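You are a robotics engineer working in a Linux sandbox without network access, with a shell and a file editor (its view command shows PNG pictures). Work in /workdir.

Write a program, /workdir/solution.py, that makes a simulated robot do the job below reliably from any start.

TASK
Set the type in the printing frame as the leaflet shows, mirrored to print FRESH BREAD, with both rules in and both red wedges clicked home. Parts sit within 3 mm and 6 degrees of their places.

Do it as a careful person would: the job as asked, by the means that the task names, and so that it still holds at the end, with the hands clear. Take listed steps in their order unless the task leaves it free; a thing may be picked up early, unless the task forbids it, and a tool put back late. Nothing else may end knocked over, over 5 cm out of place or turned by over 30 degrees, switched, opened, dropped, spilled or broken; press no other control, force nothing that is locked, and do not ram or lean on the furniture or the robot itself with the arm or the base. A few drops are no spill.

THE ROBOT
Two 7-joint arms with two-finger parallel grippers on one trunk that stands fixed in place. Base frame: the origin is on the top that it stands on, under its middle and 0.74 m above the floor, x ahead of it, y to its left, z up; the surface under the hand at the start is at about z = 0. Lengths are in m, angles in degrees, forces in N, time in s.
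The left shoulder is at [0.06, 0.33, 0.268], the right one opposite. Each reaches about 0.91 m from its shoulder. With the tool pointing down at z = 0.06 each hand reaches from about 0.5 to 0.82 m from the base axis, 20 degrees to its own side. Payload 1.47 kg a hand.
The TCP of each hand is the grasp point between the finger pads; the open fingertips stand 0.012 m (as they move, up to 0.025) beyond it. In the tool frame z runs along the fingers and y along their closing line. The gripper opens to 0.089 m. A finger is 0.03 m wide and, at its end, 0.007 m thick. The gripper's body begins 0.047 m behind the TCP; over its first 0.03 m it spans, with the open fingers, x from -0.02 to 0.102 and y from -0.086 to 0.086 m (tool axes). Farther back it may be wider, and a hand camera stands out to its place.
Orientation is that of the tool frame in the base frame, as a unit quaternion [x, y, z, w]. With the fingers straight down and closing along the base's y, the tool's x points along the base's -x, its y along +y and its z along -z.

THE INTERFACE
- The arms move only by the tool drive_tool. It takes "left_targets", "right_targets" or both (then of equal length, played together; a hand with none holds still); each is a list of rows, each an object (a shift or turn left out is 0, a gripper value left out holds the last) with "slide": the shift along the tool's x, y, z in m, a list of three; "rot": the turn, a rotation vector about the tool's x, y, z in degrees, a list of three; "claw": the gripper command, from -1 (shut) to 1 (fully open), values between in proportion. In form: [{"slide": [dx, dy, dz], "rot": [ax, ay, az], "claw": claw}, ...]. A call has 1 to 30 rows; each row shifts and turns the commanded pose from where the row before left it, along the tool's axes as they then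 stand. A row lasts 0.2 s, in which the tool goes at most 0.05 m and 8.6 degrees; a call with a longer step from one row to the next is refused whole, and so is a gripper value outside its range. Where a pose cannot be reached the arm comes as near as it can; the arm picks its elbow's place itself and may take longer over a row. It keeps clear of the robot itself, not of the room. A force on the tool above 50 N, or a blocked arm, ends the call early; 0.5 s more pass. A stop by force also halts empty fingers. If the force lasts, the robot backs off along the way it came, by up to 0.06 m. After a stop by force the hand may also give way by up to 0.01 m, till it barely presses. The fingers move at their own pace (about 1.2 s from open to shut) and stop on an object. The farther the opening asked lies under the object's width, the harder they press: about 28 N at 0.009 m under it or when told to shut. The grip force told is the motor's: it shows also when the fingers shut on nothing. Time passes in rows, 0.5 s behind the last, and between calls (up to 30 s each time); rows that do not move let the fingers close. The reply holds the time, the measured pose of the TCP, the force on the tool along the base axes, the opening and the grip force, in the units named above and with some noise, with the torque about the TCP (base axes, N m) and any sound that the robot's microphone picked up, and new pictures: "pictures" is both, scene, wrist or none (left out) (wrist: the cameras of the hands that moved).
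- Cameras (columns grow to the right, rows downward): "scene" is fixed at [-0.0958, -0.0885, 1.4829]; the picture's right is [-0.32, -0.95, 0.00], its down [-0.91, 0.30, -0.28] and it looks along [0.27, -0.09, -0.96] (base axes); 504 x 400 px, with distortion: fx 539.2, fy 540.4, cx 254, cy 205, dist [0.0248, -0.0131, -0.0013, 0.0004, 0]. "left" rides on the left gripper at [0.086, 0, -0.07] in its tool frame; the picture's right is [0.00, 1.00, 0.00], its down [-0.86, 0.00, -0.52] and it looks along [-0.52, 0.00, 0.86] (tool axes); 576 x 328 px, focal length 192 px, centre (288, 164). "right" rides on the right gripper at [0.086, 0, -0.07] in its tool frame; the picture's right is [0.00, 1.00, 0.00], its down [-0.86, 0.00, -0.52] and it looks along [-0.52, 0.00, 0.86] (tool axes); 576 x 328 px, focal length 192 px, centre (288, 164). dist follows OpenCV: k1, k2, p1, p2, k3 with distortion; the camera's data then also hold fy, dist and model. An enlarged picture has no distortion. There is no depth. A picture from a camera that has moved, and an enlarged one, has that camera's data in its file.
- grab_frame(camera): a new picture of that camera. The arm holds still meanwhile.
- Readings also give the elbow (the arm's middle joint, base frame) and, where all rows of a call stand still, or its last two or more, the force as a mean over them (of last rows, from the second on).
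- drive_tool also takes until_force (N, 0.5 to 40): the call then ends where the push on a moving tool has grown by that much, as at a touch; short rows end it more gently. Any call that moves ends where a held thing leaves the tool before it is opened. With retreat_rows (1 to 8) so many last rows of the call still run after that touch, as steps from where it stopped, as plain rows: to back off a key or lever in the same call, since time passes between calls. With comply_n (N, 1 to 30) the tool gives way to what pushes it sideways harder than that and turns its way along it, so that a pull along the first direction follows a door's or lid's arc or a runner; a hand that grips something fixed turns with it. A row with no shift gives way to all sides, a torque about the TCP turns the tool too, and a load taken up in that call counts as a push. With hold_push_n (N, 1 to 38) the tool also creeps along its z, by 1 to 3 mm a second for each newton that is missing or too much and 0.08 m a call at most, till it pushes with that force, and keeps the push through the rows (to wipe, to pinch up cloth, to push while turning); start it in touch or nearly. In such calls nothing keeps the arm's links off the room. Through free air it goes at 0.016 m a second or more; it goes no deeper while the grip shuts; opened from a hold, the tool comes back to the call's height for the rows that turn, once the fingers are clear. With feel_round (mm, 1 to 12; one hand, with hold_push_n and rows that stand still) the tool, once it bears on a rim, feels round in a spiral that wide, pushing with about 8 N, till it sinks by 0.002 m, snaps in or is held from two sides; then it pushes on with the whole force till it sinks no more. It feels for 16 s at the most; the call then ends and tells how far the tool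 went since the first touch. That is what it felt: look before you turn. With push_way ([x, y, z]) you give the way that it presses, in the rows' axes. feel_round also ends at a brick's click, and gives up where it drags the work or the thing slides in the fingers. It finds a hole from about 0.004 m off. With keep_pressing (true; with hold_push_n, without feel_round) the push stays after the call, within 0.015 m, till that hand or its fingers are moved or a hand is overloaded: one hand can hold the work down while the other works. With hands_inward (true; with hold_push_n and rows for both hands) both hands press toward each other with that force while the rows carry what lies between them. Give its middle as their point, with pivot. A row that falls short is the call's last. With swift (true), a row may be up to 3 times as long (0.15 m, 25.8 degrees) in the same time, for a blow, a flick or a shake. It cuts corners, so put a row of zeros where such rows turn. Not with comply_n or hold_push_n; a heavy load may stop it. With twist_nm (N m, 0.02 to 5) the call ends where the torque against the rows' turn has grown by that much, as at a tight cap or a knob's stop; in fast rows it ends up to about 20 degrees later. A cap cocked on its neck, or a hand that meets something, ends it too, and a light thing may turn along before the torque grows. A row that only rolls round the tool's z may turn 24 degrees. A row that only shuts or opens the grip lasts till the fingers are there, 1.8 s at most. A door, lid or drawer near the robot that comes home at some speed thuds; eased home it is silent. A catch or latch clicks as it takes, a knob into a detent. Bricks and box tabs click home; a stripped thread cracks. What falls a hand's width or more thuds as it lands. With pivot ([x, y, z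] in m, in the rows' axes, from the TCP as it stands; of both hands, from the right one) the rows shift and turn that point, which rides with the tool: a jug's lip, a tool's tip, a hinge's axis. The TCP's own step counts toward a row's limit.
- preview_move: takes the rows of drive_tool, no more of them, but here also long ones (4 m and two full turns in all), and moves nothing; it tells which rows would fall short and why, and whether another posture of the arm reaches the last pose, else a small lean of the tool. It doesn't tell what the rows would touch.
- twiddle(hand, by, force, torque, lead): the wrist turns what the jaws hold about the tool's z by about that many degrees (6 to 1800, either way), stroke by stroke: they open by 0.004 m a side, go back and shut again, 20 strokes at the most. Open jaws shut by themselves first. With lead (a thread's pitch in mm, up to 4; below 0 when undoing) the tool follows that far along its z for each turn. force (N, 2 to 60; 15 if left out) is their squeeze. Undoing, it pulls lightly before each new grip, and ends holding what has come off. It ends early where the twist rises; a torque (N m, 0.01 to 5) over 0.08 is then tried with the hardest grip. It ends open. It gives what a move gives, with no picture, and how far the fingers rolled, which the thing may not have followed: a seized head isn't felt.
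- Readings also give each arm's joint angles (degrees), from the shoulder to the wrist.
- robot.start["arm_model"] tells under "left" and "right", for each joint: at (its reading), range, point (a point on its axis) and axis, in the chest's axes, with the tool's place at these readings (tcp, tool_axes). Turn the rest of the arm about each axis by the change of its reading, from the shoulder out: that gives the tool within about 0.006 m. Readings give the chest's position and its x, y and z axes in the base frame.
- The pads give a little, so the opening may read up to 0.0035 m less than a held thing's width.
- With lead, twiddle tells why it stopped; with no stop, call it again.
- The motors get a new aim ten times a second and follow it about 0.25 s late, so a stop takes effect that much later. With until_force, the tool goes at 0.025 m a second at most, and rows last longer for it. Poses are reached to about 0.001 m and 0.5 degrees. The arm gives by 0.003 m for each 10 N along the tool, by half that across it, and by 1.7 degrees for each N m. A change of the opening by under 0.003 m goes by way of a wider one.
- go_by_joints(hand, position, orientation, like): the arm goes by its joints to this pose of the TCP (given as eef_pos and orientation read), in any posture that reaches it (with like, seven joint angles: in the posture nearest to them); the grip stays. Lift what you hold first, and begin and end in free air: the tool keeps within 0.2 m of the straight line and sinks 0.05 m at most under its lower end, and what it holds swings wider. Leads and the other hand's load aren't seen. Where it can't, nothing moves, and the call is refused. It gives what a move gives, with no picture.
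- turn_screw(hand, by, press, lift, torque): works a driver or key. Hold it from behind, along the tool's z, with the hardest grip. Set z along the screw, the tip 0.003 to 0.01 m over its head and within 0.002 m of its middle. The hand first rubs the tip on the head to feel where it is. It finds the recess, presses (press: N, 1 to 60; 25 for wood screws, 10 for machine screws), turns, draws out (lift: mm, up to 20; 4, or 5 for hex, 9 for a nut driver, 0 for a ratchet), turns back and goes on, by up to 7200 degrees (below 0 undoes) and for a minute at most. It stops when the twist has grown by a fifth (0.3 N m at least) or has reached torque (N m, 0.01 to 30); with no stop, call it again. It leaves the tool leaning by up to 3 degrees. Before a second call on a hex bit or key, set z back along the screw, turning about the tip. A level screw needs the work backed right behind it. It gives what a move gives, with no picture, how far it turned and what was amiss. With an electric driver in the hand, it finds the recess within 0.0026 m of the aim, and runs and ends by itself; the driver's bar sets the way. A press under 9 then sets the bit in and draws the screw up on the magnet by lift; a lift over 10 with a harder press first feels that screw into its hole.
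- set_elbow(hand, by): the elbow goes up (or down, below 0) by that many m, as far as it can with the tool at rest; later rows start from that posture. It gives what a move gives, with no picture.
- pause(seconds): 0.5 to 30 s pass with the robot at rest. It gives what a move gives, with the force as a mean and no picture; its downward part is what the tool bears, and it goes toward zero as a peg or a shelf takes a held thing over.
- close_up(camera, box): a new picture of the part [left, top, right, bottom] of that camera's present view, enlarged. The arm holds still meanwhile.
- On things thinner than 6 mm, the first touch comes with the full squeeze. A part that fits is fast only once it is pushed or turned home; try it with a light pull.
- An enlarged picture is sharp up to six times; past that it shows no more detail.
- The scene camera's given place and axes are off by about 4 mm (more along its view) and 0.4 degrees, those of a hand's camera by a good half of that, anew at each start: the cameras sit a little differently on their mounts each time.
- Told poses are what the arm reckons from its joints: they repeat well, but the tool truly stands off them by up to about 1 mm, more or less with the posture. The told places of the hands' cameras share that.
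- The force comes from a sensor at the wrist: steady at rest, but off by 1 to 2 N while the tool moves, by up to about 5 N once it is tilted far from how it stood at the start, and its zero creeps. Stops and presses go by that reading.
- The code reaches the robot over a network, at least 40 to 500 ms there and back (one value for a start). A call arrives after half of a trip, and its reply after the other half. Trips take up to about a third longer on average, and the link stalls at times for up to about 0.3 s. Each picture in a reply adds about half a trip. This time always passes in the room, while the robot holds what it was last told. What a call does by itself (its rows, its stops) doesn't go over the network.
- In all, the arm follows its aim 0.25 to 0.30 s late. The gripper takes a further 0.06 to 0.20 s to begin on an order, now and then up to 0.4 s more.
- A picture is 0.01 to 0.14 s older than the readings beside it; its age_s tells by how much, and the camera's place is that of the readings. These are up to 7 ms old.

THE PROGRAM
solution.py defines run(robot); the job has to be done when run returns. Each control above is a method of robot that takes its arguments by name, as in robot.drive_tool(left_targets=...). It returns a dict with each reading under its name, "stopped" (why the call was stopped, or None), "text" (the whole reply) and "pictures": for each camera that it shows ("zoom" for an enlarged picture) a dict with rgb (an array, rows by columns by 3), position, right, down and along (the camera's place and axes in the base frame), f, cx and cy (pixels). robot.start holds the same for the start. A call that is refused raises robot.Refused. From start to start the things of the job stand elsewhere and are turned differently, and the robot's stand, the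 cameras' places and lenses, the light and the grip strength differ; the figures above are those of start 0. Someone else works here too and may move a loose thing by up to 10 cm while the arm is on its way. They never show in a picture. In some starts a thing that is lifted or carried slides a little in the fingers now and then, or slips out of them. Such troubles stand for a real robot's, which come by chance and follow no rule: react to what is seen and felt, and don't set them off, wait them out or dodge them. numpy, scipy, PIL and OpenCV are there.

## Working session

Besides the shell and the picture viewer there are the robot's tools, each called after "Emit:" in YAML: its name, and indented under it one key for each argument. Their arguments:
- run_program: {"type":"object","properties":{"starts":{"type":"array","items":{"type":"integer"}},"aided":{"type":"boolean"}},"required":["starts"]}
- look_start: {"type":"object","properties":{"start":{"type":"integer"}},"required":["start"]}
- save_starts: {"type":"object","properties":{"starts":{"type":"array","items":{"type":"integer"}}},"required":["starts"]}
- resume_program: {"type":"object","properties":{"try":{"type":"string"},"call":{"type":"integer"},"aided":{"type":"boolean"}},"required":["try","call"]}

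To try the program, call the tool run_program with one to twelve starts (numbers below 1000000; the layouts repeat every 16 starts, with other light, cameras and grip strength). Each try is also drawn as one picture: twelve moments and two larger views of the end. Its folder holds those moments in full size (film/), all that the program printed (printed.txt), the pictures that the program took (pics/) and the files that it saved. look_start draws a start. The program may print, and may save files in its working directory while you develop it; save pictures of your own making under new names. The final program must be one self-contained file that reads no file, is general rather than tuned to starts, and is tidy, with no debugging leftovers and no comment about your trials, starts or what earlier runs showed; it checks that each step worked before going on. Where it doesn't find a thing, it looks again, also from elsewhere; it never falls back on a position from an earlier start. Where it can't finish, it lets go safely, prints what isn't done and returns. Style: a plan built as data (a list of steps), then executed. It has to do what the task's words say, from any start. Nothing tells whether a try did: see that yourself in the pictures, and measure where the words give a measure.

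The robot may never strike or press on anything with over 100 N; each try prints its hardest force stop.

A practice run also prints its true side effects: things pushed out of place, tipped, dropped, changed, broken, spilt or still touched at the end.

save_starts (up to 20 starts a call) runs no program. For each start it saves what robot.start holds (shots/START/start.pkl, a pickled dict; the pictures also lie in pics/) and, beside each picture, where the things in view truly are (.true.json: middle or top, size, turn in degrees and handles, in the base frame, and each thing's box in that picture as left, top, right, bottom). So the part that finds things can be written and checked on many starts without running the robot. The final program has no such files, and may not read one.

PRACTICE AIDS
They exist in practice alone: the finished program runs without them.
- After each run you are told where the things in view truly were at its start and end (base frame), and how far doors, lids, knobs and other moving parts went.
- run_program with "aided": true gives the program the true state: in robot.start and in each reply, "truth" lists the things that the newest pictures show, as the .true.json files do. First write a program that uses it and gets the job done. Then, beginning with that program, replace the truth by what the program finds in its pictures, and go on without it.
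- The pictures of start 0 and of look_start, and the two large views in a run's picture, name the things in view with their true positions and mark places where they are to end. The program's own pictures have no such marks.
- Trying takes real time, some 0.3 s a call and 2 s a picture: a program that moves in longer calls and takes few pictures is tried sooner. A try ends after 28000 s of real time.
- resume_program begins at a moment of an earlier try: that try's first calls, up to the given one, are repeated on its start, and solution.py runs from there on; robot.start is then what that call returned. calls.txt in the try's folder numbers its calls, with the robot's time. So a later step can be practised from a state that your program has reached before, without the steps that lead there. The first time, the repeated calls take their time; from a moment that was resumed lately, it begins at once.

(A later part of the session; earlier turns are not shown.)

View /tmp/m0.png

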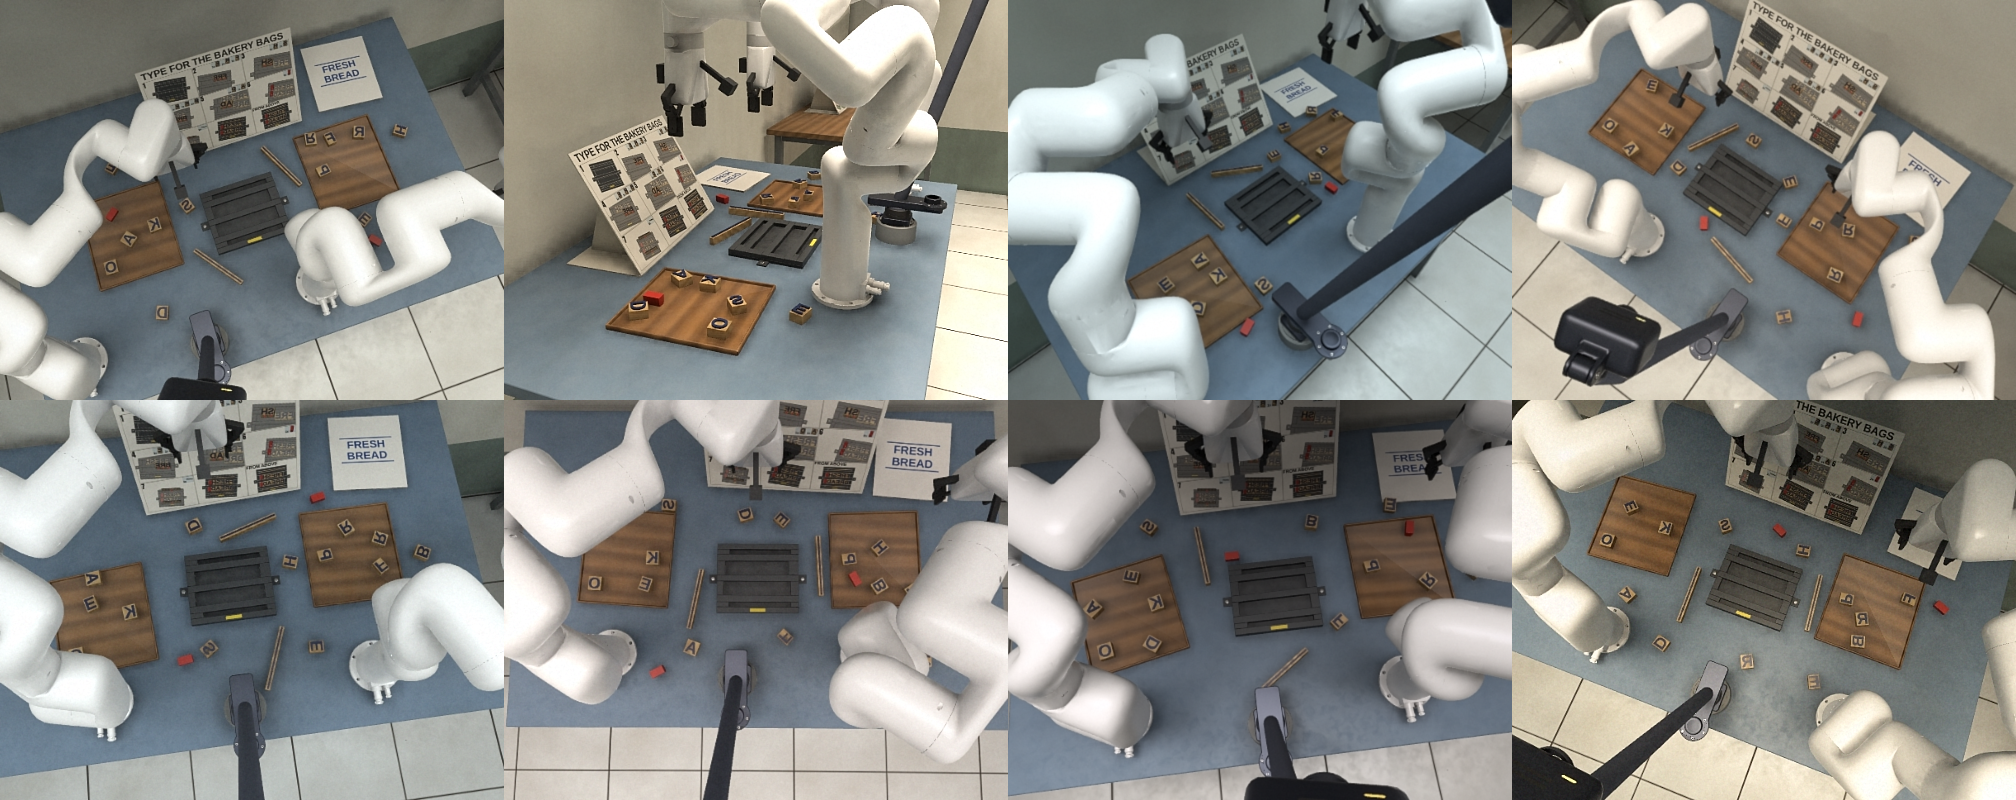

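View /tmp/m1.png

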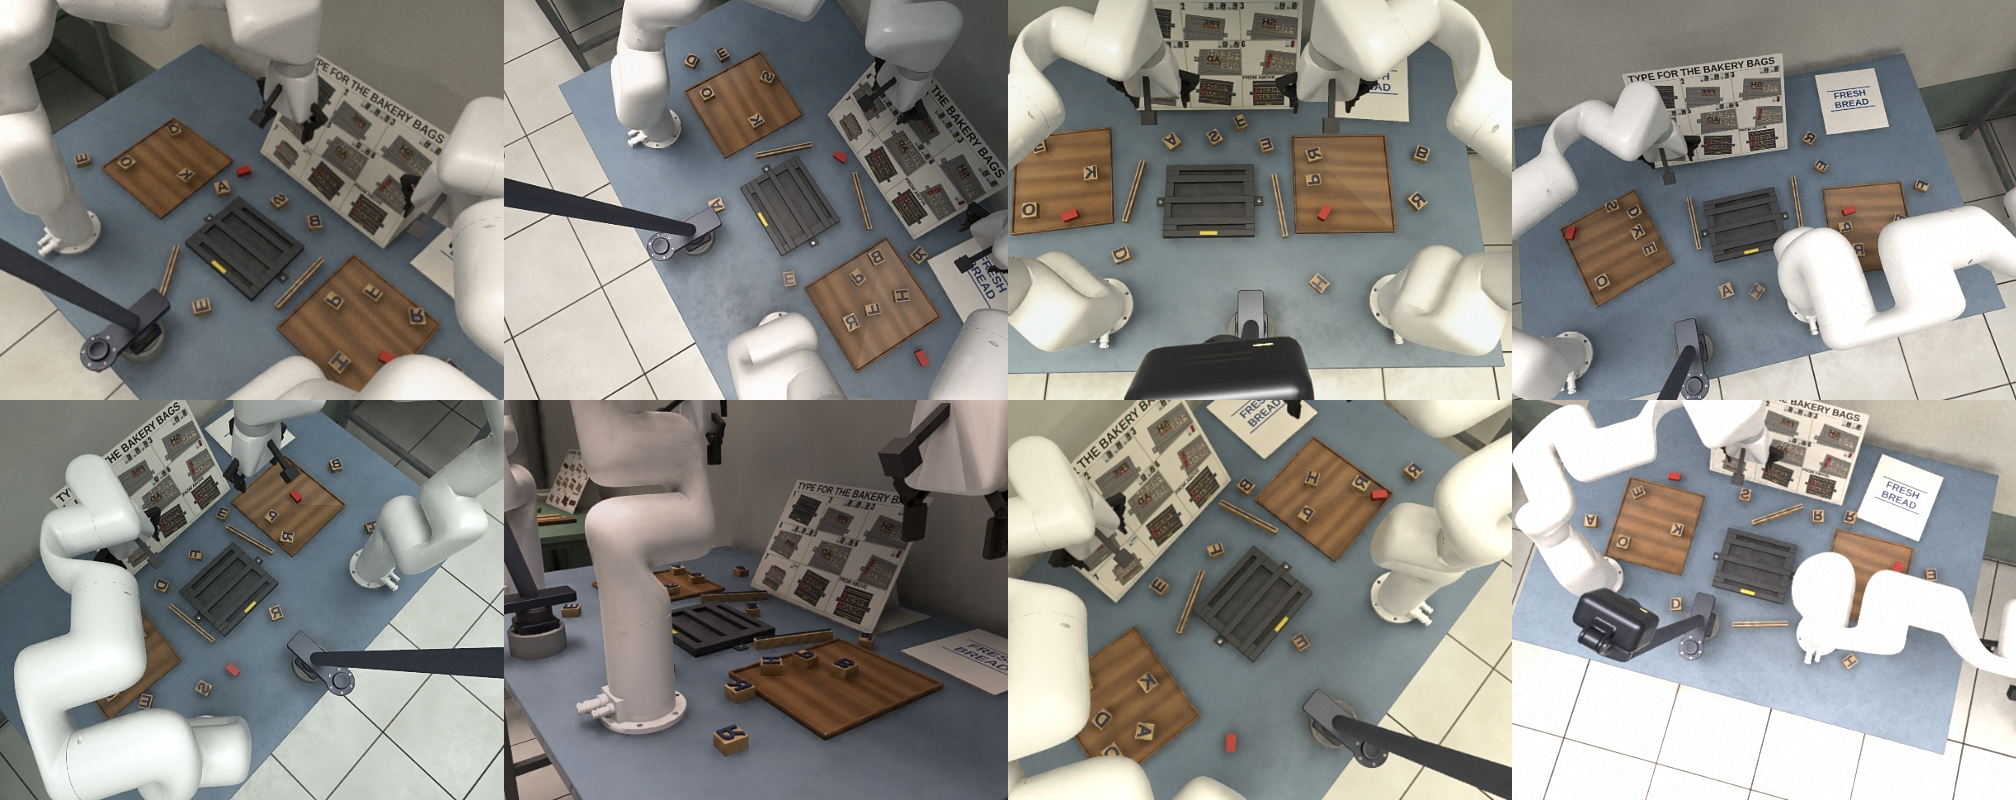

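View /tmp/s0.png

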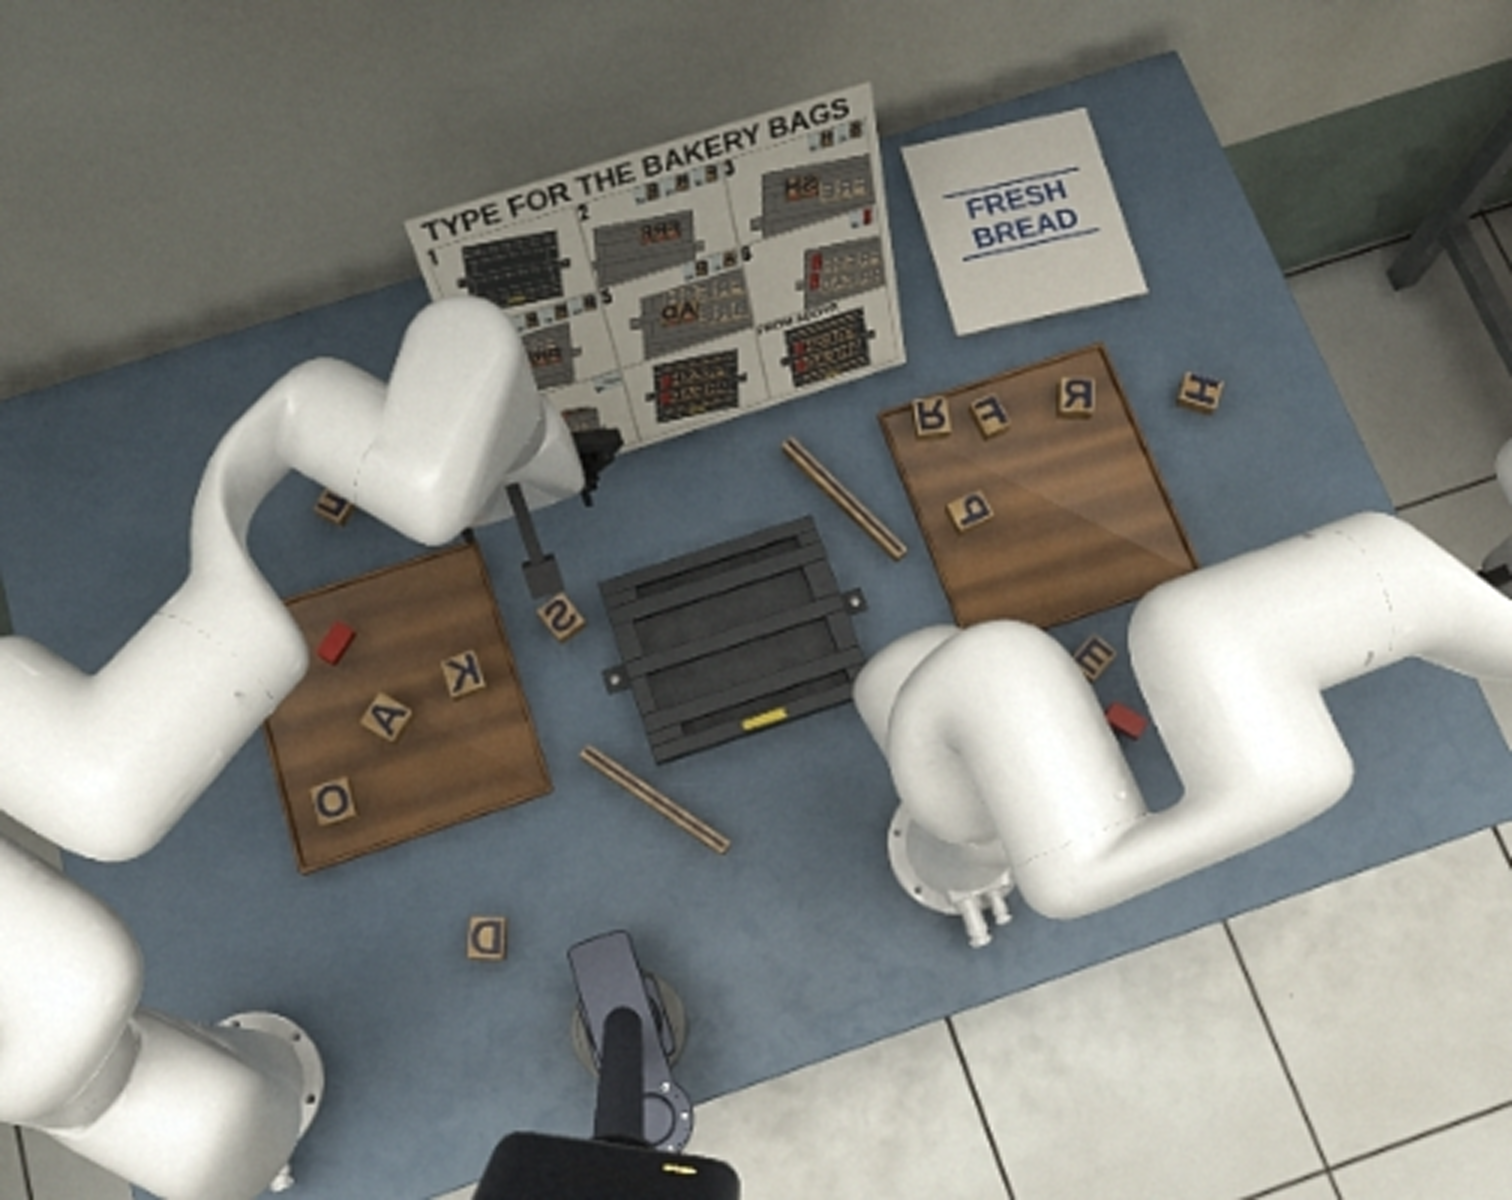

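```bash
cd /workdir; python3 -c "
import json,glob,pickle
for s in range(16):
    seen={}
    for c in ['scene','left','right']:
        for t in json.load(open(f'shots/{s}/pics/000_{c}.true.json'))['things']:
            seen[(t['name'],tuple(t['centre']))]=t
    d=pickle.load(open(f'shots/{s}/start.pkl','rb'))
    print('---',s,len(seen),d['left_eef_pos'],d['right_eef_pos'],d['pictures']['scene']['position'], d['chest position'], d['pictures']['left']['f'])
    if s<4:
      for k,t in sorted(seen.items()): print('  ',{a:b for a,b in t.items() if a!='box'})
    else:
      print('  ',[(t['name'].replace('letter ','').replace(' block',''),t['centre'][:2],t['yaw']) for k,t in sorted(seen.items())])
"
```

```text
--- 0 16 [0.3873, -0.0564, 0.2982] [0.0686, -0.7306, 0.3493] [-0.0958 -0.0885  1.4829] [-0.0001, 0.0001, 0.268] 191.5
   {'name': 'letter a block', 'centre': [0.338, 0.131, 0.016], 'size': [0.033, 0.036, 0.023], 'yaw': -49.0, 'tilt': 0, 'foot_top_z': [0.004, 0.027]}
   {'name': 'letter b block', 'centre': [0.235, -0.379, 0.012], 'size': [0.031, 0.036, 0.023], 'yaw': 166.0, 'tilt': 0, 'foot_top_z': [0.0, 0.023]}
   {'name': 'letter d block', 'centre': [0.115, 0.099, 0.012], 'size': [0.031, 0.036, 0.023], 'yaw': -110.0, 'tilt': 0, 'foot_top_z': [0.0, 0.023]}
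   {'name': 'letter e block', 'centre': [0.183, -0.511, 0.012], 'size': [0.029, 0.036, 0.023], 'yaw': 30.0, 'tilt': 0, 'foot_top_z': [0.0, 0.023]}
   {'name': 'letter e block', 'centre': [0.562, 0.123, 0.012], 'size': [0.029, 0.036, 0.023], 'yaw': -136.0, 'tilt': 0, 'foot_top_z': [0.0, 0.023]}
   {'name': 'letter f block', 'centre': [0.442, -0.507, 0.016], 'size': [0.026, 0.036, 0.023], 'yaw': -84.0, 'tilt': 0, 'foot_top_z': [0.004, 0.027]}
   {'name': 'letter h block', 'centre': [0.401, -0.713, 0.012], 'size': [0.03, 0.036, 0.023], 'yaw': 143.0, 'tilt': 0, 'foot_top_z': [0.0, 0.023]}
   {'name': 'letter k block', 'centre': [0.355, 0.053, 0.016], 'size': [0.032, 0.036, 0.023], 'yaw': -88.0, 'tilt': 0, 'foot_top_z': [0.004, 0.027]}
   {'name': 'letter r block', 'centre': [0.434, -0.594, 0.016], 'size': [0.032, 0.036, 0.023], 'yaw': -112.0, 'tilt': 0, 'foot_top_z': [0.004, 0.027]}
   {'name': 'letter r block', 'centre': [0.459, -0.452, 0.016], 'size': [0.032, 0.036, 0.023], 'yaw': 77.0, 'tilt': 0, 'foot_top_z': [0.004, 0.027]}
   {'name': 'letter s block', 'centre': [0.381, -0.049, 0.012], 'size': [0.03, 0.036, 0.023], 'yaw': -71.0, 'tilt': 0, 'foot_top_z': [0.0, 0.023]}
   {'name': 'line rule', 'centre': [0.187, -0.081, 0.012], 'size': [0.16, 0.012, 0.023], 'yaw': 37.0, 'tilt': 0, 'foot_top_z': [0.0, 0.023]}
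   {'name': 'line rule', 'centre': [0.409, -0.343, 0.012], 'size': [0.16, 0.012, 0.023], 'yaw': 25.0, 'tilt': 0, 'foot_top_z': [0.0, 0.023]}
   {'name': 'locking wedge', 'centre': [0.117, -0.517, 0.011], 'size': [0.02, 0.036, 0.021], 'yaw': 129.0, 'tilt': 0, 'foot_top_z': [0.0, 0.021]}
   {'name': 'locking wedge', 'centre': [0.423, 0.158, 0.015], 'size': [0.02, 0.036, 0.021], 'yaw': 42.0, 'tilt': 0, 'foot_top_z': [0.004, 0.025]}
   {'name': 'type tray', 'centre': [0.355, 0.125, 0.006], 'size': [0.24, 0.26, 0.011], 'yaw': -90.0, 'tilt': 0, 'foot_top_z': [0.0, 0.011]}
--- 1 16 [0.3923, 0.3559, 0.3311] [0.3895, -0.044, 0.3046] [-0.1312  1.3014  0.5716] [-0.0001, -0.0001, 0.2679] 191.5
   {'name': 'letter a block', 'centre': [0.386, 0.421, 0.016], 'size': [0.033, 0.036, 0.023], 'yaw': 59.0, 'tilt': 0, 'foot_top_z': [0.004, 0.027]}
   {'name': 'letter b block', 'centre': [0.324, -0.38, 0.012], 'size': [0.031, 0.036, 0.023], 'yaw': -49.0, 'tilt': 0, 'foot_top_z': [0.0, 0.023]}
   {'name': 'letter d block', 'centre': [0.401, 0.562, 0.016], 'size': [0.031, 0.036, 0.023], 'yaw': -56.0, 'tilt': 0, 'foot_top_z': [0.004, 0.027]}
   {'name': 'letter e block', 'centre': [0.112, 0.452, 0.012], 'size': [0.029, 0.036, 0.023], 'yaw': -14.0, 'tilt': 0, 'foot_top_z': [0.0, 0.023]}
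   {'name': 'letter f block', 'centre': [0.282, -0.174, 0.016], 'size': [0.026, 0.036, 0.023], 'yaw': 6.0, 'tilt': 0, 'foot_top_z': [0.004, 0.027]}
   {'name': 'letter h block', 'centre': [0.064, -0.082, 0.012], 'size': [0.03, 0.036, 0.023], 'yaw': 158.0, 'tilt': 0, 'foot_top_z': [0.0, 0.023]}
   {'name': 'letter k block', 'centre': [0.32, 0.42, 0.016], 'size': [0.032, 0.036, 0.023], 'yaw': -84.0, 'tilt': 0, 'foot_top_z': [0.004, 0.027]}
   {'name': 'letter p block', 'centre': [0.305, -0.103, 0.016], 'size': [0.029, 0.036, 0.023], 'yaw': -173.0, 'tilt': 0, 'foot_top_z': [0.004, 0.027]}
   {'name': 'letter r block', 'centre': [0.339, -0.266, 0.016], 'size': [0.032, 0.036, 0.023], 'yaw': -22.0, 'tilt': 0, 'foot_top_z': [0.004, 0.027]}
   {'name': 'letter r block', 'centre': [0.388, -0.096, 0.016], 'size': [0.032, 0.036, 0.023], 'yaw': -56.0, 'tilt': 0, 'foot_top_z': [0.004, 0.027]}
   {'name': 'letter s block', 'centre': [0.236, 0.473, 0.016], 'size': [0.03, 0.036, 0.023], 'yaw': 41.0, 'tilt': 0, 'foot_top_z': [0.004, 0.027]}
   {'name': 'line rule', 'centre': [0.38, 0.01, 0.012], 'size': [0.16, 0.012, 0.023], 'yaw': 3.0, 'tilt': 0, 'foot_top_z': [0.0, 0.023]}
   {'name': 'line rule', 'centre': [0.395, 0.144, 0.012], 'size': [0.16, 0.012, 0.023], 'yaw': -104.0, 'tilt': 0, 'foot_top_z': [0.0, 0.023]}
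   {'name': 'locking wedge', 'centre': [0.397, 0.514, 0.015], 'size': [0.02, 0.036, 0.021], 'yaw': -88.0, 'tilt': 0, 'foot_top_z': [0.004, 0.025]}
   {'name': 'locking wedge', 'centre': [0.515, -0.059, 0.011], 'size': [0.02, 0.036, 0.021], 'yaw': 72.0, 'tilt': 0, 'foot_top_z': [0.0, 0.021]}
   {'name': 'type tray', 'centre': [0.305, -0.175, 0.006], 'size': [0.24, 0.26, 0.011], 'yaw': -90.0, 'tilt': 0, 'foot_top_z': [0.0, 0.011]}
--- 2 16 [0.4612, -0.0411, 0.2202] [0.3712, -0.4737, 0.3493] [-0.1813  0.272   0.901 ] [-0.0, 0.0001, 0.2678] 191.5
   {'name': 'leaflet', 'centre': [0.663, -0.221, 0.133], 'size': [0.42, 0.193, 0.265], 'yaw': -91.0, 'tilt': 0, 'foot_top_z': [0.0, 0.265]}
   {'name': 'letter a block', 'centre': [0.29, 0.073, 0.016], 'size': [0.033, 0.036, 0.023], 'yaw': -3.0, 'tilt': 0, 'foot_top_z': [0.004, 0.027]}
   {'name': 'letter b block', 'centre': [0.306, -0.543, 0.016], 'size': [0.031, 0.036, 0.023], 'yaw': -49.0, 'tilt': 0, 'foot_top_z': [0.004, 0.027]}
   {'name': 'letter d block', 'centre': [0.191, 0.152, 0.016], 'size': [0.031, 0.036, 0.023], 'yaw': 128.0, 'tilt': 0, 'foot_top_z': [0.004, 0.027]}
   {'name': 'letter e block', 'centre': [0.291, 0.175, 0.016], 'size': [0.029, 0.036, 0.023], 'yaw': 92.0, 'tilt': 0, 'foot_top_z': [0.004, 0.027]}
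   {'name': 'letter e block', 'centre': [0.446, -0.327, 0.012], 'size': [0.029, 0.036, 0.023], 'yaw': 170.0, 'tilt': 0, 'foot_top_z': [0.0, 0.023]}
   {'name': 'letter f block', 'centre': [0.442, -0.614, 0.016], 'size': [0.026, 0.036, 0.023], 'yaw': -6.0, 'tilt': 0, 'foot_top_z': [0.004, 0.027]}
   {'name': 'letter h block', 'centre': [0.521, -0.441, 0.012], 'size': [0.03, 0.036, 0.023], 'yaw': 164.0, 'tilt': 0, 'foot_top_z': [0.0, 0.023]}
   {'name': 'letter k block', 'centre': [0.225, 0.064, 0.016], 'size': [0.032, 0.036, 0.023], 'yaw': -94.0, 'tilt': 0, 'foot_top_z': [0.004, 0.027]}
   {'name': 'letter r block', 'centre': [0.295, -0.358, 0.012], 'size': [0.032, 0.036, 0.023], 'yaw': 142.0, 'tilt': 0, 'foot_top_z': [0.0, 0.023]}
   {'name': 'letter r block', 'centre': [0.516, -0.567, 0.015], 'size': [0.032, 0.036, 0.023], 'yaw': -44.0, 'tilt': 9, 'foot_top_z': [0.0, 0.03]}
   {'name': 'letter s block', 'centre': [0.133, -0.006, 0.012], 'size': [0.03, 0.036, 0.023], 'yaw': 89.0, 'tilt': 0, 'foot_top_z': [0.0, 0.023]}
   {'name': 'line rule', 'centre': [0.416, -0.034, 0.012], 'size': [0.16, 0.012, 0.023], 'yaw': 2.0, 'tilt': 0, 'foot_top_z': [0.0, 0.023]}
   {'name': 'line rule', 'centre': [0.475, -0.199, 0.012], 'size': [0.16, 0.012, 0.023], 'yaw': -121.0, 'tilt': 0, 'foot_top_z': [0.0, 0.023]}
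   {'name': 'locking wedge', 'centre': [0.079, 0.091, 0.011], 'size': [0.02, 0.036, 0.021], 'yaw': 21.0, 'tilt': 0, 'foot_top_z': [0.0, 0.021]}
   {'name': 'locking wedge', 'centre': [0.236, -0.365, 0.011], 'size': [0.02, 0.036, 0.021], 'yaw': -87.0, 'tilt': 0, 'foot_top_z': [0.0, 0.021]}
--- 3 16 [0.411, 0.3404, 0.2746] [0.3756, -0.1102, 0.295] [-0.0577 -0.1572  1.4382] [0.0001, -0.0001, 0.2681] 191.5
   {'name': 'letter a block', 'centre': [0.238, 0.508, 0.016], 'size': [0.033, 0.036, 0.023], 'yaw': -105.0, 'tilt': 0, 'foot_top_z': [0.004, 0.027]}
   {'name': 'letter b block', 'centre': [0.47, -0.303, 0.012], 'size': [0.031, 0.036, 0.023], 'yaw': -153.0, 'tilt': 0, 'foot_top_z': [0.0, 0.023]}
   {'name': 'letter d block', 'centre': [0.272, 0.364, 0.012], 'size': [0.031, 0.036, 0.023], 'yaw': -7.0, 'tilt': 0, 'foot_top_z': [0.0, 0.023]}
   {'name': 'letter e block', 'centre': [0.418, 0.078, 0.012], 'size': [0.029, 0.036, 0.023], 'yaw': 51.0, 'tilt': 0, 'foot_top_z': [0.0, 0.023]}
   {'name': 'letter e block', 'centre': [0.434, 0.585, 0.016], 'size': [0.029, 0.036, 0.023], 'yaw': 111.0, 'tilt': 0, 'foot_top_z': [0.004, 0.027]}
   {'name': 'letter f block', 'centre': [0.313, 0.028, 0.012], 'size': [0.026, 0.036, 0.023], 'yaw': -178.0, 'tilt': 0, 'foot_top_z': [0.0, 0.023]}
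   {'name': 'letter h block', 'centre': [0.097, -0.118, 0.012], 'size': [0.03, 0.036, 0.023], 'yaw': -134.0, 'tilt': 0, 'foot_top_z': [0.0, 0.023]}
   {'name': 'letter k block', 'centre': [0.342, 0.461, 0.016], 'size': [0.032, 0.036, 0.023], 'yaw': -87.0, 'tilt': 0, 'foot_top_z': [0.004, 0.027]}
   {'name': 'letter p block', 'centre': [0.355, -0.053, 0.016], 'size': [0.029, 0.036, 0.023], 'yaw': -173.0, 'tilt': 0, 'foot_top_z': [0.004, 0.027]}
   {'name': 'letter r block', 'centre': [0.265, -0.169, 0.016], 'size': [0.032, 0.036, 0.023], 'yaw': -169.0, 'tilt': 0, 'foot_top_z': [0.004, 0.027]}
   {'name': 'letter r block', 'centre': [0.39, -0.133, 0.016], 'size': [0.032, 0.036, 0.023], 'yaw': 114.0, 'tilt': 0, 'foot_top_z': [0.004, 0.027]}
   {'name': 'letter s block', 'centre': [0.464, 0.236, 0.012], 'size': [0.03, 0.036, 0.023], 'yaw': 179.0, 'tilt': 0, 'foot_top_z': [0.0, 0.023]}
   {'name': 'line rule', 'centre': [0.142, 0.083, 0.012], 'size': [0.16, 0.012, 0.023], 'yaw': 77.0, 'tilt': 0, 'foot_top_z': [0.0, 0.023]}
   {'name': 'line rule', 'centre': [0.405, 0.339, 0.012], 'size': [0.16, 0.012, 0.023], 'yaw': 153.0, 'tilt': 0, 'foot_top_z': [0.0, 0.023]}
   {'name': 'locking wedge', 'centre': [0.182, 0.206, 0.011], 'size': [0.02, 0.036, 0.021], 'yaw': -56.0, 'tilt': 0, 'foot_top_z': [0.0, 0.021]}
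   {'name': 'locking wedge', 'centre': [0.202, -0.279, 0.011], 'size': [0.02, 0.036, 0.021], 'yaw': -74.0, 'tilt': 0, 'foot_top_z': [0.0, 0.021]}
--- 4 16 [0.5099, 0.0174, 0.3105] [0.238, -0.6886, 0.2602] [-0.0195 -0.0148  1.1518] [-0.0001, 0.0, 0.268] 191.5
   [('leaflet', [0.64, -0.007], -87.0), ('a', [0.371, 0.343], -173.0), ('b', [0.331, -0.505], 150.0), ('d', [0.482, 0.075], -161.0), ('e', [0.125, -0.193], -3.0), ('e', [0.305, 0.351], 107.0), ('f', [0.307, -0.39], 120.0), ('h', [0.351, -0.162], -19.0), ('p', [0.355, -0.253], -173.0), ('r', [0.381, -0.402], 153.0), ('r', [0.422, -0.32], 114.0), ('s', [0.154, 0.071], 35.0), ('line rule', [0.11, -0.088], -21.0), ('line rule', [0.46, -0.066], -73.0), ('locking wedge', [0.134, 0.131], -171.0), ('locking wedge', [0.519, -0.262], -168.0)]
--- 5 16 [0.4603, -0.0474, 0.2557] [0.3816, -0.4578, 0.2858] [ 0.0854 -0.0568  1.0724] [-0.0, 0.0001, 0.2679] 191.5
   [('leaflet', [0.6, -0.126], -93.0), ('a', [0.077, 0.121], -111.0), ('b', [0.239, -0.368], 32.0), ('d', [0.431, -0.016], 17.0), ('e', [0.242, 0.245], -107.0), ('e', [0.418, -0.113], -41.0), ('f', [0.106, -0.122], 137.0), ('h', [0.341, -0.372], -140.0), ('r', [0.048, -0.479], -2.0), ('r', [0.225, -0.456], 125.0), ('s', [0.456, 0.19], -4.0), ('line rule', [0.204, 0.114], -11.0), ('line rule', [0.294, -0.213], 3.0), ('locking wedge', [0.014, 0.209], -152.0), ('locking wedge', [0.259, -0.306], 119.0), ('type tray', [0.313, -0.362], -88.0)]
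--- 6 16 [0.4627, 0.013, 0.348] [0.4316, -0.4212, 0.3041] [-0.0639  0.0212  1.1026] [-0.0001, 0.0001, 0.2681] 191.5
   [('leaflet', [0.665, -0.039], -89.0), ('a', [0.326, 0.398], 43.0), ('b', [0.499, -0.172], 72.0), ('d', [0.22, 0.257], -34.0), ('e', [0.399, 0.302], 164.0), ('e', [0.522, -0.384], -103.0), ('f', [0.223, -0.198], 35.0), ('p', [0.355, -0.303], -173.0), ('r', [0.299, -0.434], 128.0), ('r', [0.314, -0.56], 38.0), ('s', [0.535, 0.253], -42.0), ('line rule', [0.117, -0.043], 125.0), ('line rule', [0.439, 0.121], -174.0), ('locking wedge', [0.427, 0.045], -180.0), ('locking wedge', [0.449, -0.42], 76.0), ('type tray', [0.355, -0.375], -90.0)]
--- 7 16 [0.4908, 0.0224, 0.3284] [0.431, -0.3436, 0.3063] [-0.0031 -0.1489  1.1683] [0.0001, -0.0002, 0.2683] 191.5
   [('leaflet', [0.663, -0.019], -91.0), ('a', [0.166, 0.317], 157.0), ('b', [0.262, -0.309], 15.0), ('d', [0.077, 0.176], 167.0), ('e', [0.123, -0.235], -64.0), ('e', [0.405, 0.413], 47.0), ('f', [0.42, -0.403], -3.0), ('h', [0.455, -0.09], 9.0), ('r', [0.111, -0.054], -63.0), ('r', [0.324, -0.301], -66.0), ('s', [0.448, 0.142], -51.0), ('line rule', [0.226, 0.159], 3.0), ('line rule', [0.323, -0.166], -174.0), ('locking wedge', [0.431, -0.492], -24.0), ('locking wedge', [0.489, -0.007], 154.0), ('type tray', [0.362, -0.318], -90.0)]
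--- 8 16 [0.4625, 0.0154, 0.2845] [0.4767, -0.323, 0.2483] [-0.1163 -0.4157  1.0013] [0.0001, 0.0, 0.2681] 191.5
   [('leaflet', [0.639, -0.041], -94.0), ('a', [0.392, 0.157], -30.0), ('b', [0.471, -0.081], -40.0), ('d', [0.443, 0.395], 161.0), ('e', [0.133, -0.04], -122.0), ('e', [0.205, 0.496], -115.0), ('f', [0.409, -0.292], -177.0), ('h', [0.237, -0.331], -92.0), ('p', [0.336, -0.242], -176.0), ('r', [0.378, -0.502], -10.0), ('r', [0.427, -0.392], 130.0), ('s', [0.462, 0.024], -98.0), ('line rule', [0.131, 0.069], 33.0), ('line rule', [0.322, -0.159], 0.0), ('locking wedge', [0.311, -0.4], 14.0), ('locking wedge', [0.472, 0.157], -116.0)]
--- 9 16 [0.5283, -0.0126, 0.2603] [0.5013, -0.375, 0.2523] [ 0.0264 -0.2672  1.1532] [0.0001, -0.0, 0.2682] 191.5
   [('leaflet', [0.589, -0.089], -90.0), ('a', [0.088, 0.047], 82.0), ('b', [0.376, -0.286], -5.0), ('d', [0.241, 0.465], -54.0), ('e', [0.154, -0.218], 157.0), ('e', [0.329, 0.44], -180.0), ('f', [0.293, -0.389], -111.0), ('h', [0.375, -0.398], -115.0), ('r', [0.229, -0.387], -6.0), ('r', [0.474, -0.338], 100.0), ('s', [0.402, 0.303], -144.0), ('line rule', [0.327, 0.09], -19.0), ('line rule', [0.431, -0.14], 71.0), ('locking wedge', [0.331, -0.545], 175.0), ('locking wedge', [0.451, -0.006], 23.0), ('printed proof pad', [0.59, -0.47], -95.0)]
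--- 10 16 [0.4283, 0.1754, 0.2731] [0.3672, -0.1357, 0.3491] [-0.1135 -0.0199  1.1267] [0.0001, -0.0001, 0.268] 191.5
   [('leaflet', [0.661, 0.086], -90.0), ('a', [0.468, 0.199], 128.0), ('b', [0.425, -0.428], 68.0), ('d', [0.176, 0.301], 23.0), ('e', [0.455, 0.527], 108.0), ('e', [0.456, -0.039], -73.0), ('f', [0.521, 0.026], 112.0), ('h', [0.103, -0.154], 138.0), ('p', [0.355, -0.153], -173.0), ('r', [0.299, -0.401], -53.0), ('r', [0.424, -0.158], 16.0), ('s', [0.478, 0.091], -59.0), ('line rule', [0.293, -0.069], 9.0), ('line rule', [0.336, 0.284], -11.0), ('locking wedge', [0.272, -0.176], 58.0), ('locking wedge', [0.272, 0.429], -160.0)]
--- 11 16 [0.4601, -0.0504, 0.2196] [0.0683, -0.7307, 0.2902] [-0.0267 -0.1855  1.1727] [-0.0001, 0.0, 0.2679] 191.5
   [('leaflet', [0.629, -0.176], -94.0), ('a', [0.133, -0.11], -80.0), ('b', [0.218, -0.639], -35.0), ('d', [0.413, 0.108], 21.0), ('e', [0.294, 0.079], 14.0), ('e', [0.436, -0.462], -46.0), ('f', [0.307, -0.738], -39.0), ('h', [0.112, -0.192], 41.0), ('k', [0.353, 0.106], -70.0), ('r', [0.162, -0.496], -100.0), ('r', [0.534, -0.452], -135.0), ('s', [0.445, 0.169], -170.0), ('line rule', [0.341, -0.363], -6.0), ('line rule', [0.344, -0.055], 1.0), ('locking wedge', [0.279, -0.505], -173.0), ('locking wedge', [0.392, 0.293], 69.0)]
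--- 12 16 [0.4436, 0.1312, 0.2652] [0.3583, -0.1579, 0.338] [-0.0184  0.2244  1.0729] [0.0001, 0.0, 0.268] 191.5
   [('leaflet', [0.633, -0.021], -90.0), ('a', [0.464, 0.277], 169.0), ('b', [0.358, -0.516], -119.0), ('d', [0.449, 0.129], -66.0), ('e', [0.24, 0.37], -147.0), ('e', [0.489, -0.152], 21.0), ('f', [0.451, -0.003], -53.0), ('h', [0.141, -0.429], -29.0), ('k', [0.387, 0.268], -93.0), ('r', [0.163, -0.038], -117.0), ('r', [0.296, -0.227], -56.0), ('s', [0.158, 0.242], -74.0), ('line rule', [0.307, 0.145], 5.0), ('line rule', [0.372, -0.148], 12.0), ('locking wedge', [0.137, 0.156], -86.0), ('locking wedge', [0.372, -0.346], 81.0)]
--- 13 16 [0.3897, 0.0393, 0.3343] [0.2631, -0.6754, 0.2964] [-0.2259 -0.9999  0.4121] [0.0002, -0.0, 0.2678] 191.5
   [('leaflet', [0.65, -0.115], -90.0), ('a', [0.458, 0.309], 170.0), ('b', [0.384, -0.421], 97.0), ('d', [0.457, 0.202], 79.0), ('e', [0.11, 0.149], -120.0), ('e', [0.436, -0.081], 154.0), ('f', [0.51, -0.353], -55.0), ('h', [0.29, -0.34], 55.0), ('k', [0.355, 0.153], -88.0), ('r', [0.114, -0.482], 87.0), ('r', [0.201, -0.376], -91.0), ('s', [0.6, 0.204], 177.0), ('line rule', [0.406, -0.262], 163.0), ('line rule', [0.46, 0.025], -26.0), ('locking wedge', [0.14, -0.236], -101.0), ('type tray', [0.355, 0.225], -90.0)]
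--- 14 16 [0.5451, 0.0539, 0.2634] [0.4595, -0.4553, 0.2584] [0.0939 0.1266 1.0824] [0.0001, -0.0001, 0.2678] 191.5
   [('leaflet', [0.657, -0.099], -89.0), ('a', [0.298, 0.272], 125.0), ('b', [0.521, -0.317], -88.0), ('d', [0.386, 0.313], -178.0), ('e', [0.165, -0.097], -108.0), ('e', [0.504, 0.015], 96.0), ('f', [0.463, -0.139], 151.0), ('h', [0.405, -0.439], -159.0), ('r', [0.224, -0.623], -96.0), ('r', [0.304, -0.506], -81.0), ('s', [0.471, 0.285], 63.0), ('line rule', [0.422, -0.006], 112.0), ('line rule', [0.461, -0.257], -169.0), ('locking wedge', [0.141, 0.172], 38.0), ('locking wedge', [0.25, -0.511], -44.0), ('type tray', [0.355, -0.425], -90.0)]
--- 15 16 [0.3893, -0.044, 0.3149] [0.0682, -0.7307, 0.3399] [-0.1917 -0.2401  1.5514] [0.0001, -0.0001, 0.268] 191.5
   [('leaflet', [0.561, -0.097], -91.0), ('a', [0.217, 0.413], 103.0), ('b', [0.202, -0.619], 28.0), ('d', [0.038, 0.093], 107.0), ('e', [0.312, -0.608], -73.0), ('e', [0.338, 0.301], -139.0), ('f', [0.081, -0.541], 84.0), ('h', [0.006, -0.435], 50.0), ('k', [0.255, 0.153], -88.0), ('r', [0.405, -0.244], 103.0), ('r', [0.425, -0.339], 86.0), ('s', [0.415, -0.014], -87.0), ('line rule', [0.044, -0.16], -74.0), ('line rule', [0.379, -0.124], -56.0), ('locking wedge', [0.308, -0.508], 81.0), ('locking wedge', [0.417, 0.211], -173.0)]
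```

```bash
cd /workdir; cat > solution.py <<'EOF'
import numpy as np, cv2
def run(robot):
    print(robot.start.get('truth'))
    print([m for m in dir(robot) if not m.startswith('_')])
    r=robot.go_by_joints(hand='right',position=[0.3,-0.5,0.3],orientation=[0,1,0,0])
    print(r['text'])
    for box in ([220,0,400,140],[230,0,320,70],[290,20,380,90],[205,40,295,110],[260,70,350,140],[310,60,400,140],[160,135,290,240]):
        r=robot.close_up(camera='scene',box=box)
        print(r['text']); print({k:(v if k!='rgb' else v.shape) for k,v in r['pictures']['zoom'].items()})
EOF
```

```text
(no output)
```

Emit:
run_program:
  starts: [3]
  aided: true

```text
start 3: the program ran to its end; ended at 5 s after 8 calls; force stops 0; side effects: none; picture: runs/003_start3/film.png
truly, at the start (base frame, m): letter f block middle [0.313, 0.028, 0.012], turned -178.0 degrees; letter r block middle [0.39, -0.133, 0.016], turned 114.0 degrees; letter e block middle [0.418, 0.078, 0.012], turned 51.0 degrees; letter s block middle [0.464, 0.236, 0.012], turned 179.0 degrees; letter h block middle [0.097, -0.118, 0.012], turned -134.0 degrees; letter b block middle [0.47, -0.303, 0.012], turned -153.0 degrees; letter r block middle [0.265, -0.169, 0.016], turned -169.0 degrees; letter e block middle [0.434, 0.585, 0.016], turned 111.0 degrees; letter a block middle [0.238, 0.508, 0.016], turned -105.0 degrees; letter d block middle [0.272, 0.364, 0.012], turned -7.0 degrees; line rule middle [0.405, 0.339, 0.012], turned 153.0 degrees; line rule middle [0.142, 0.083, 0.012], turned 77.0 degrees; locking wedge middle [0.202, -0.279, 0.011], turned -74.0 degrees; locking wedge middle [0.182, 0.206, 0.011], turned -56.0 degrees; letter p block middle [0.355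, -0.053, 0.016], turned -173.0 degrees; letter k block middle [0.342, 0.461, 0.016], turned -87.0 degrees
truly, at the end (base frame, m): letter f block middle [0.313, 0.028, 0.012], turned -178.0 degrees; letter r block middle [0.39, -0.133, 0.016], turned 114.0 degrees; letter e block middle [0.418, 0.078, 0.012], turned 51.0 degrees; letter s block middle [0.464, 0.236, 0.012], turned 179.0 degrees; letter h block middle [0.097, -0.118, 0.012], turned -134.0 degrees; letter b block middle [0.47, -0.303, 0.012], turned -153.0 degrees; letter r block middle [0.265, -0.169, 0.016], turned -169.0 degrees; letter e block middle [0.434, 0.585, 0.016], turned 111.0 degrees; letter a block middle [0.238, 0.508, 0.016], turned -105.0 degrees; letter d block middle [0.272, 0.364, 0.012], turned -7.0 degrees; line rule middle [0.405, 0.339, 0.012], turned 153.0 degrees; line rule middle [0.142, 0.083, 0.012], turned 77.0 degrees; locking wedge middle [0.202, -0.279, 0.011], turned -74.0 degrees; locking wedge middle [0.182, 0.206, 0.011], turned -56.0 degrees; letter k block middle [0.342, 0.461, 0.016], turned -87.0 degrees; leaflet middle [0.649, 0.2, 0.133], turned -90.0 degrees
1.0, -0.002, 0.001]
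right_contact_force: [0.2, -0.1, 0.3]
right_torque: [0.01, 0.03, 0.01]
right_grip_width: 0.0889
right_gripper_force: 0.0
right_joint angles: [46.7, -70.0, -44.6, 132.8, -43.2, 104.9, -165.7]
right_elbow: [-0.0929, -0.546, 0.403]
chest position: [0.0001, -0.0001, 0.2681]
chest axes: [[1.0, 0.0, 0.0], [0.0, 1.0, 0.0], [0.0, 0.0, 1.0]]
2.81 times; it has an f, cx and cy of its own
{'position': array([-0.0577, -0.1572,  1.4382]), 'right': array([ 0.5676, -0.8233,  0.    ]), 'down': array([-0.7842, -0.5406, -0.3048]), 'along': array([ 0.2509,  0.173 , -0.9524]), 'f': 1513.3, 'cx': 95.3, 'cy': 572.7, 'age_s': 0.096, 'rgb': (396, 504, 3)}
5.61 times; it has an f, cx and cy of its own
{'position': array([-0.0577, -0.1572,  1.4382]), 'right': array([ 0.5676, -0.8233,  0.    ]), 'down': array([-0.7842, -0.5406, -0.3048]), 'along': array([ 0.2509,  0.173 , -0.9524]), 'f': 3026.6, 'cx': 134.4, 'cy': 1145.5, 'age_s': 0.071, 'rgb': (396, 504, 3)}
5.62 times; it has an f, cx and cy of its own
{'position': array([-0.0577, -0.1572,  1.4382]), 'right': array([ 0.5676, -0.8233,  0.    ]), 'down': array([-0.7842, -0.5406, -0.3048]), 'along': array([ 0.2509,  0.173 , -0.9524]), 'f': 3029.4, 'cx': -201.7, 'cy': 1035.3, 'age_s': 0.114, 'rgb': (396, 504, 3)}
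5.61 times; it has an f, cx and cy of its own
{'position': array([-0.0577, -0.1572,  1.4382]), 'right': array([ 0.5676, -0.8233,  0.    ]), 'down': array([-0.7842, -0.5406, -0.3048]), 'along': array([ 0.2509,  0.173 , -0.9524]), 'f': 3023.8, 'cx': 274.5, 'cy': 923.2, 'age_s': 0.109, 'rgb': (396, 504, 3)}
5.61 times; it has an f, cx and cy of its own
{'position': array([-0.0577, -0.1572,  1.4382]), 'right': array([ 0.5676, -0.8233,  0.    ]), 'down': array([-0.7842, -0.5406, -0.3048]), 'along': array([ 0.2509,  0.173 , -0.9524]), 'f': 3023.8, 'cx': -33.8, 'cy': 755.9, 'age_s': 0.075, 'rgb': (396, 504, 3)}
4.97 times; it has an f, cx and cy of its own
{'position': array([-0.0577, -0.1572,  1.4382]), 'right': array([ 0.5676, -0.8233,  0.    ]), 'down': array([-0.7842, -0.5406, -0.3048]), 'along': array([ 0.2509,  0.173 , -0.9524]), 'f': 2677.2, 'cx': -248.0, 'cy': 716.2, 'age_s': 0.107, 'rgb': (396, 504, 3)}
3.78 times; it has an f, cx and cy of its own
{'position': array([-0.0577, -0.1572,  1.4382]), 'right': array([ 0.5676, -0.8233,  0.    ]), 'down': array([-0.7842, -0.5406, -0.3048]), 'along': array([ 0.2509,  0.173 , -0.9524]), 'f': 2037.3, 'cx': 361.6, 'cy': 263.6, 'age_s': 0.112, 'rgb': (396, 504, 3)}
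```

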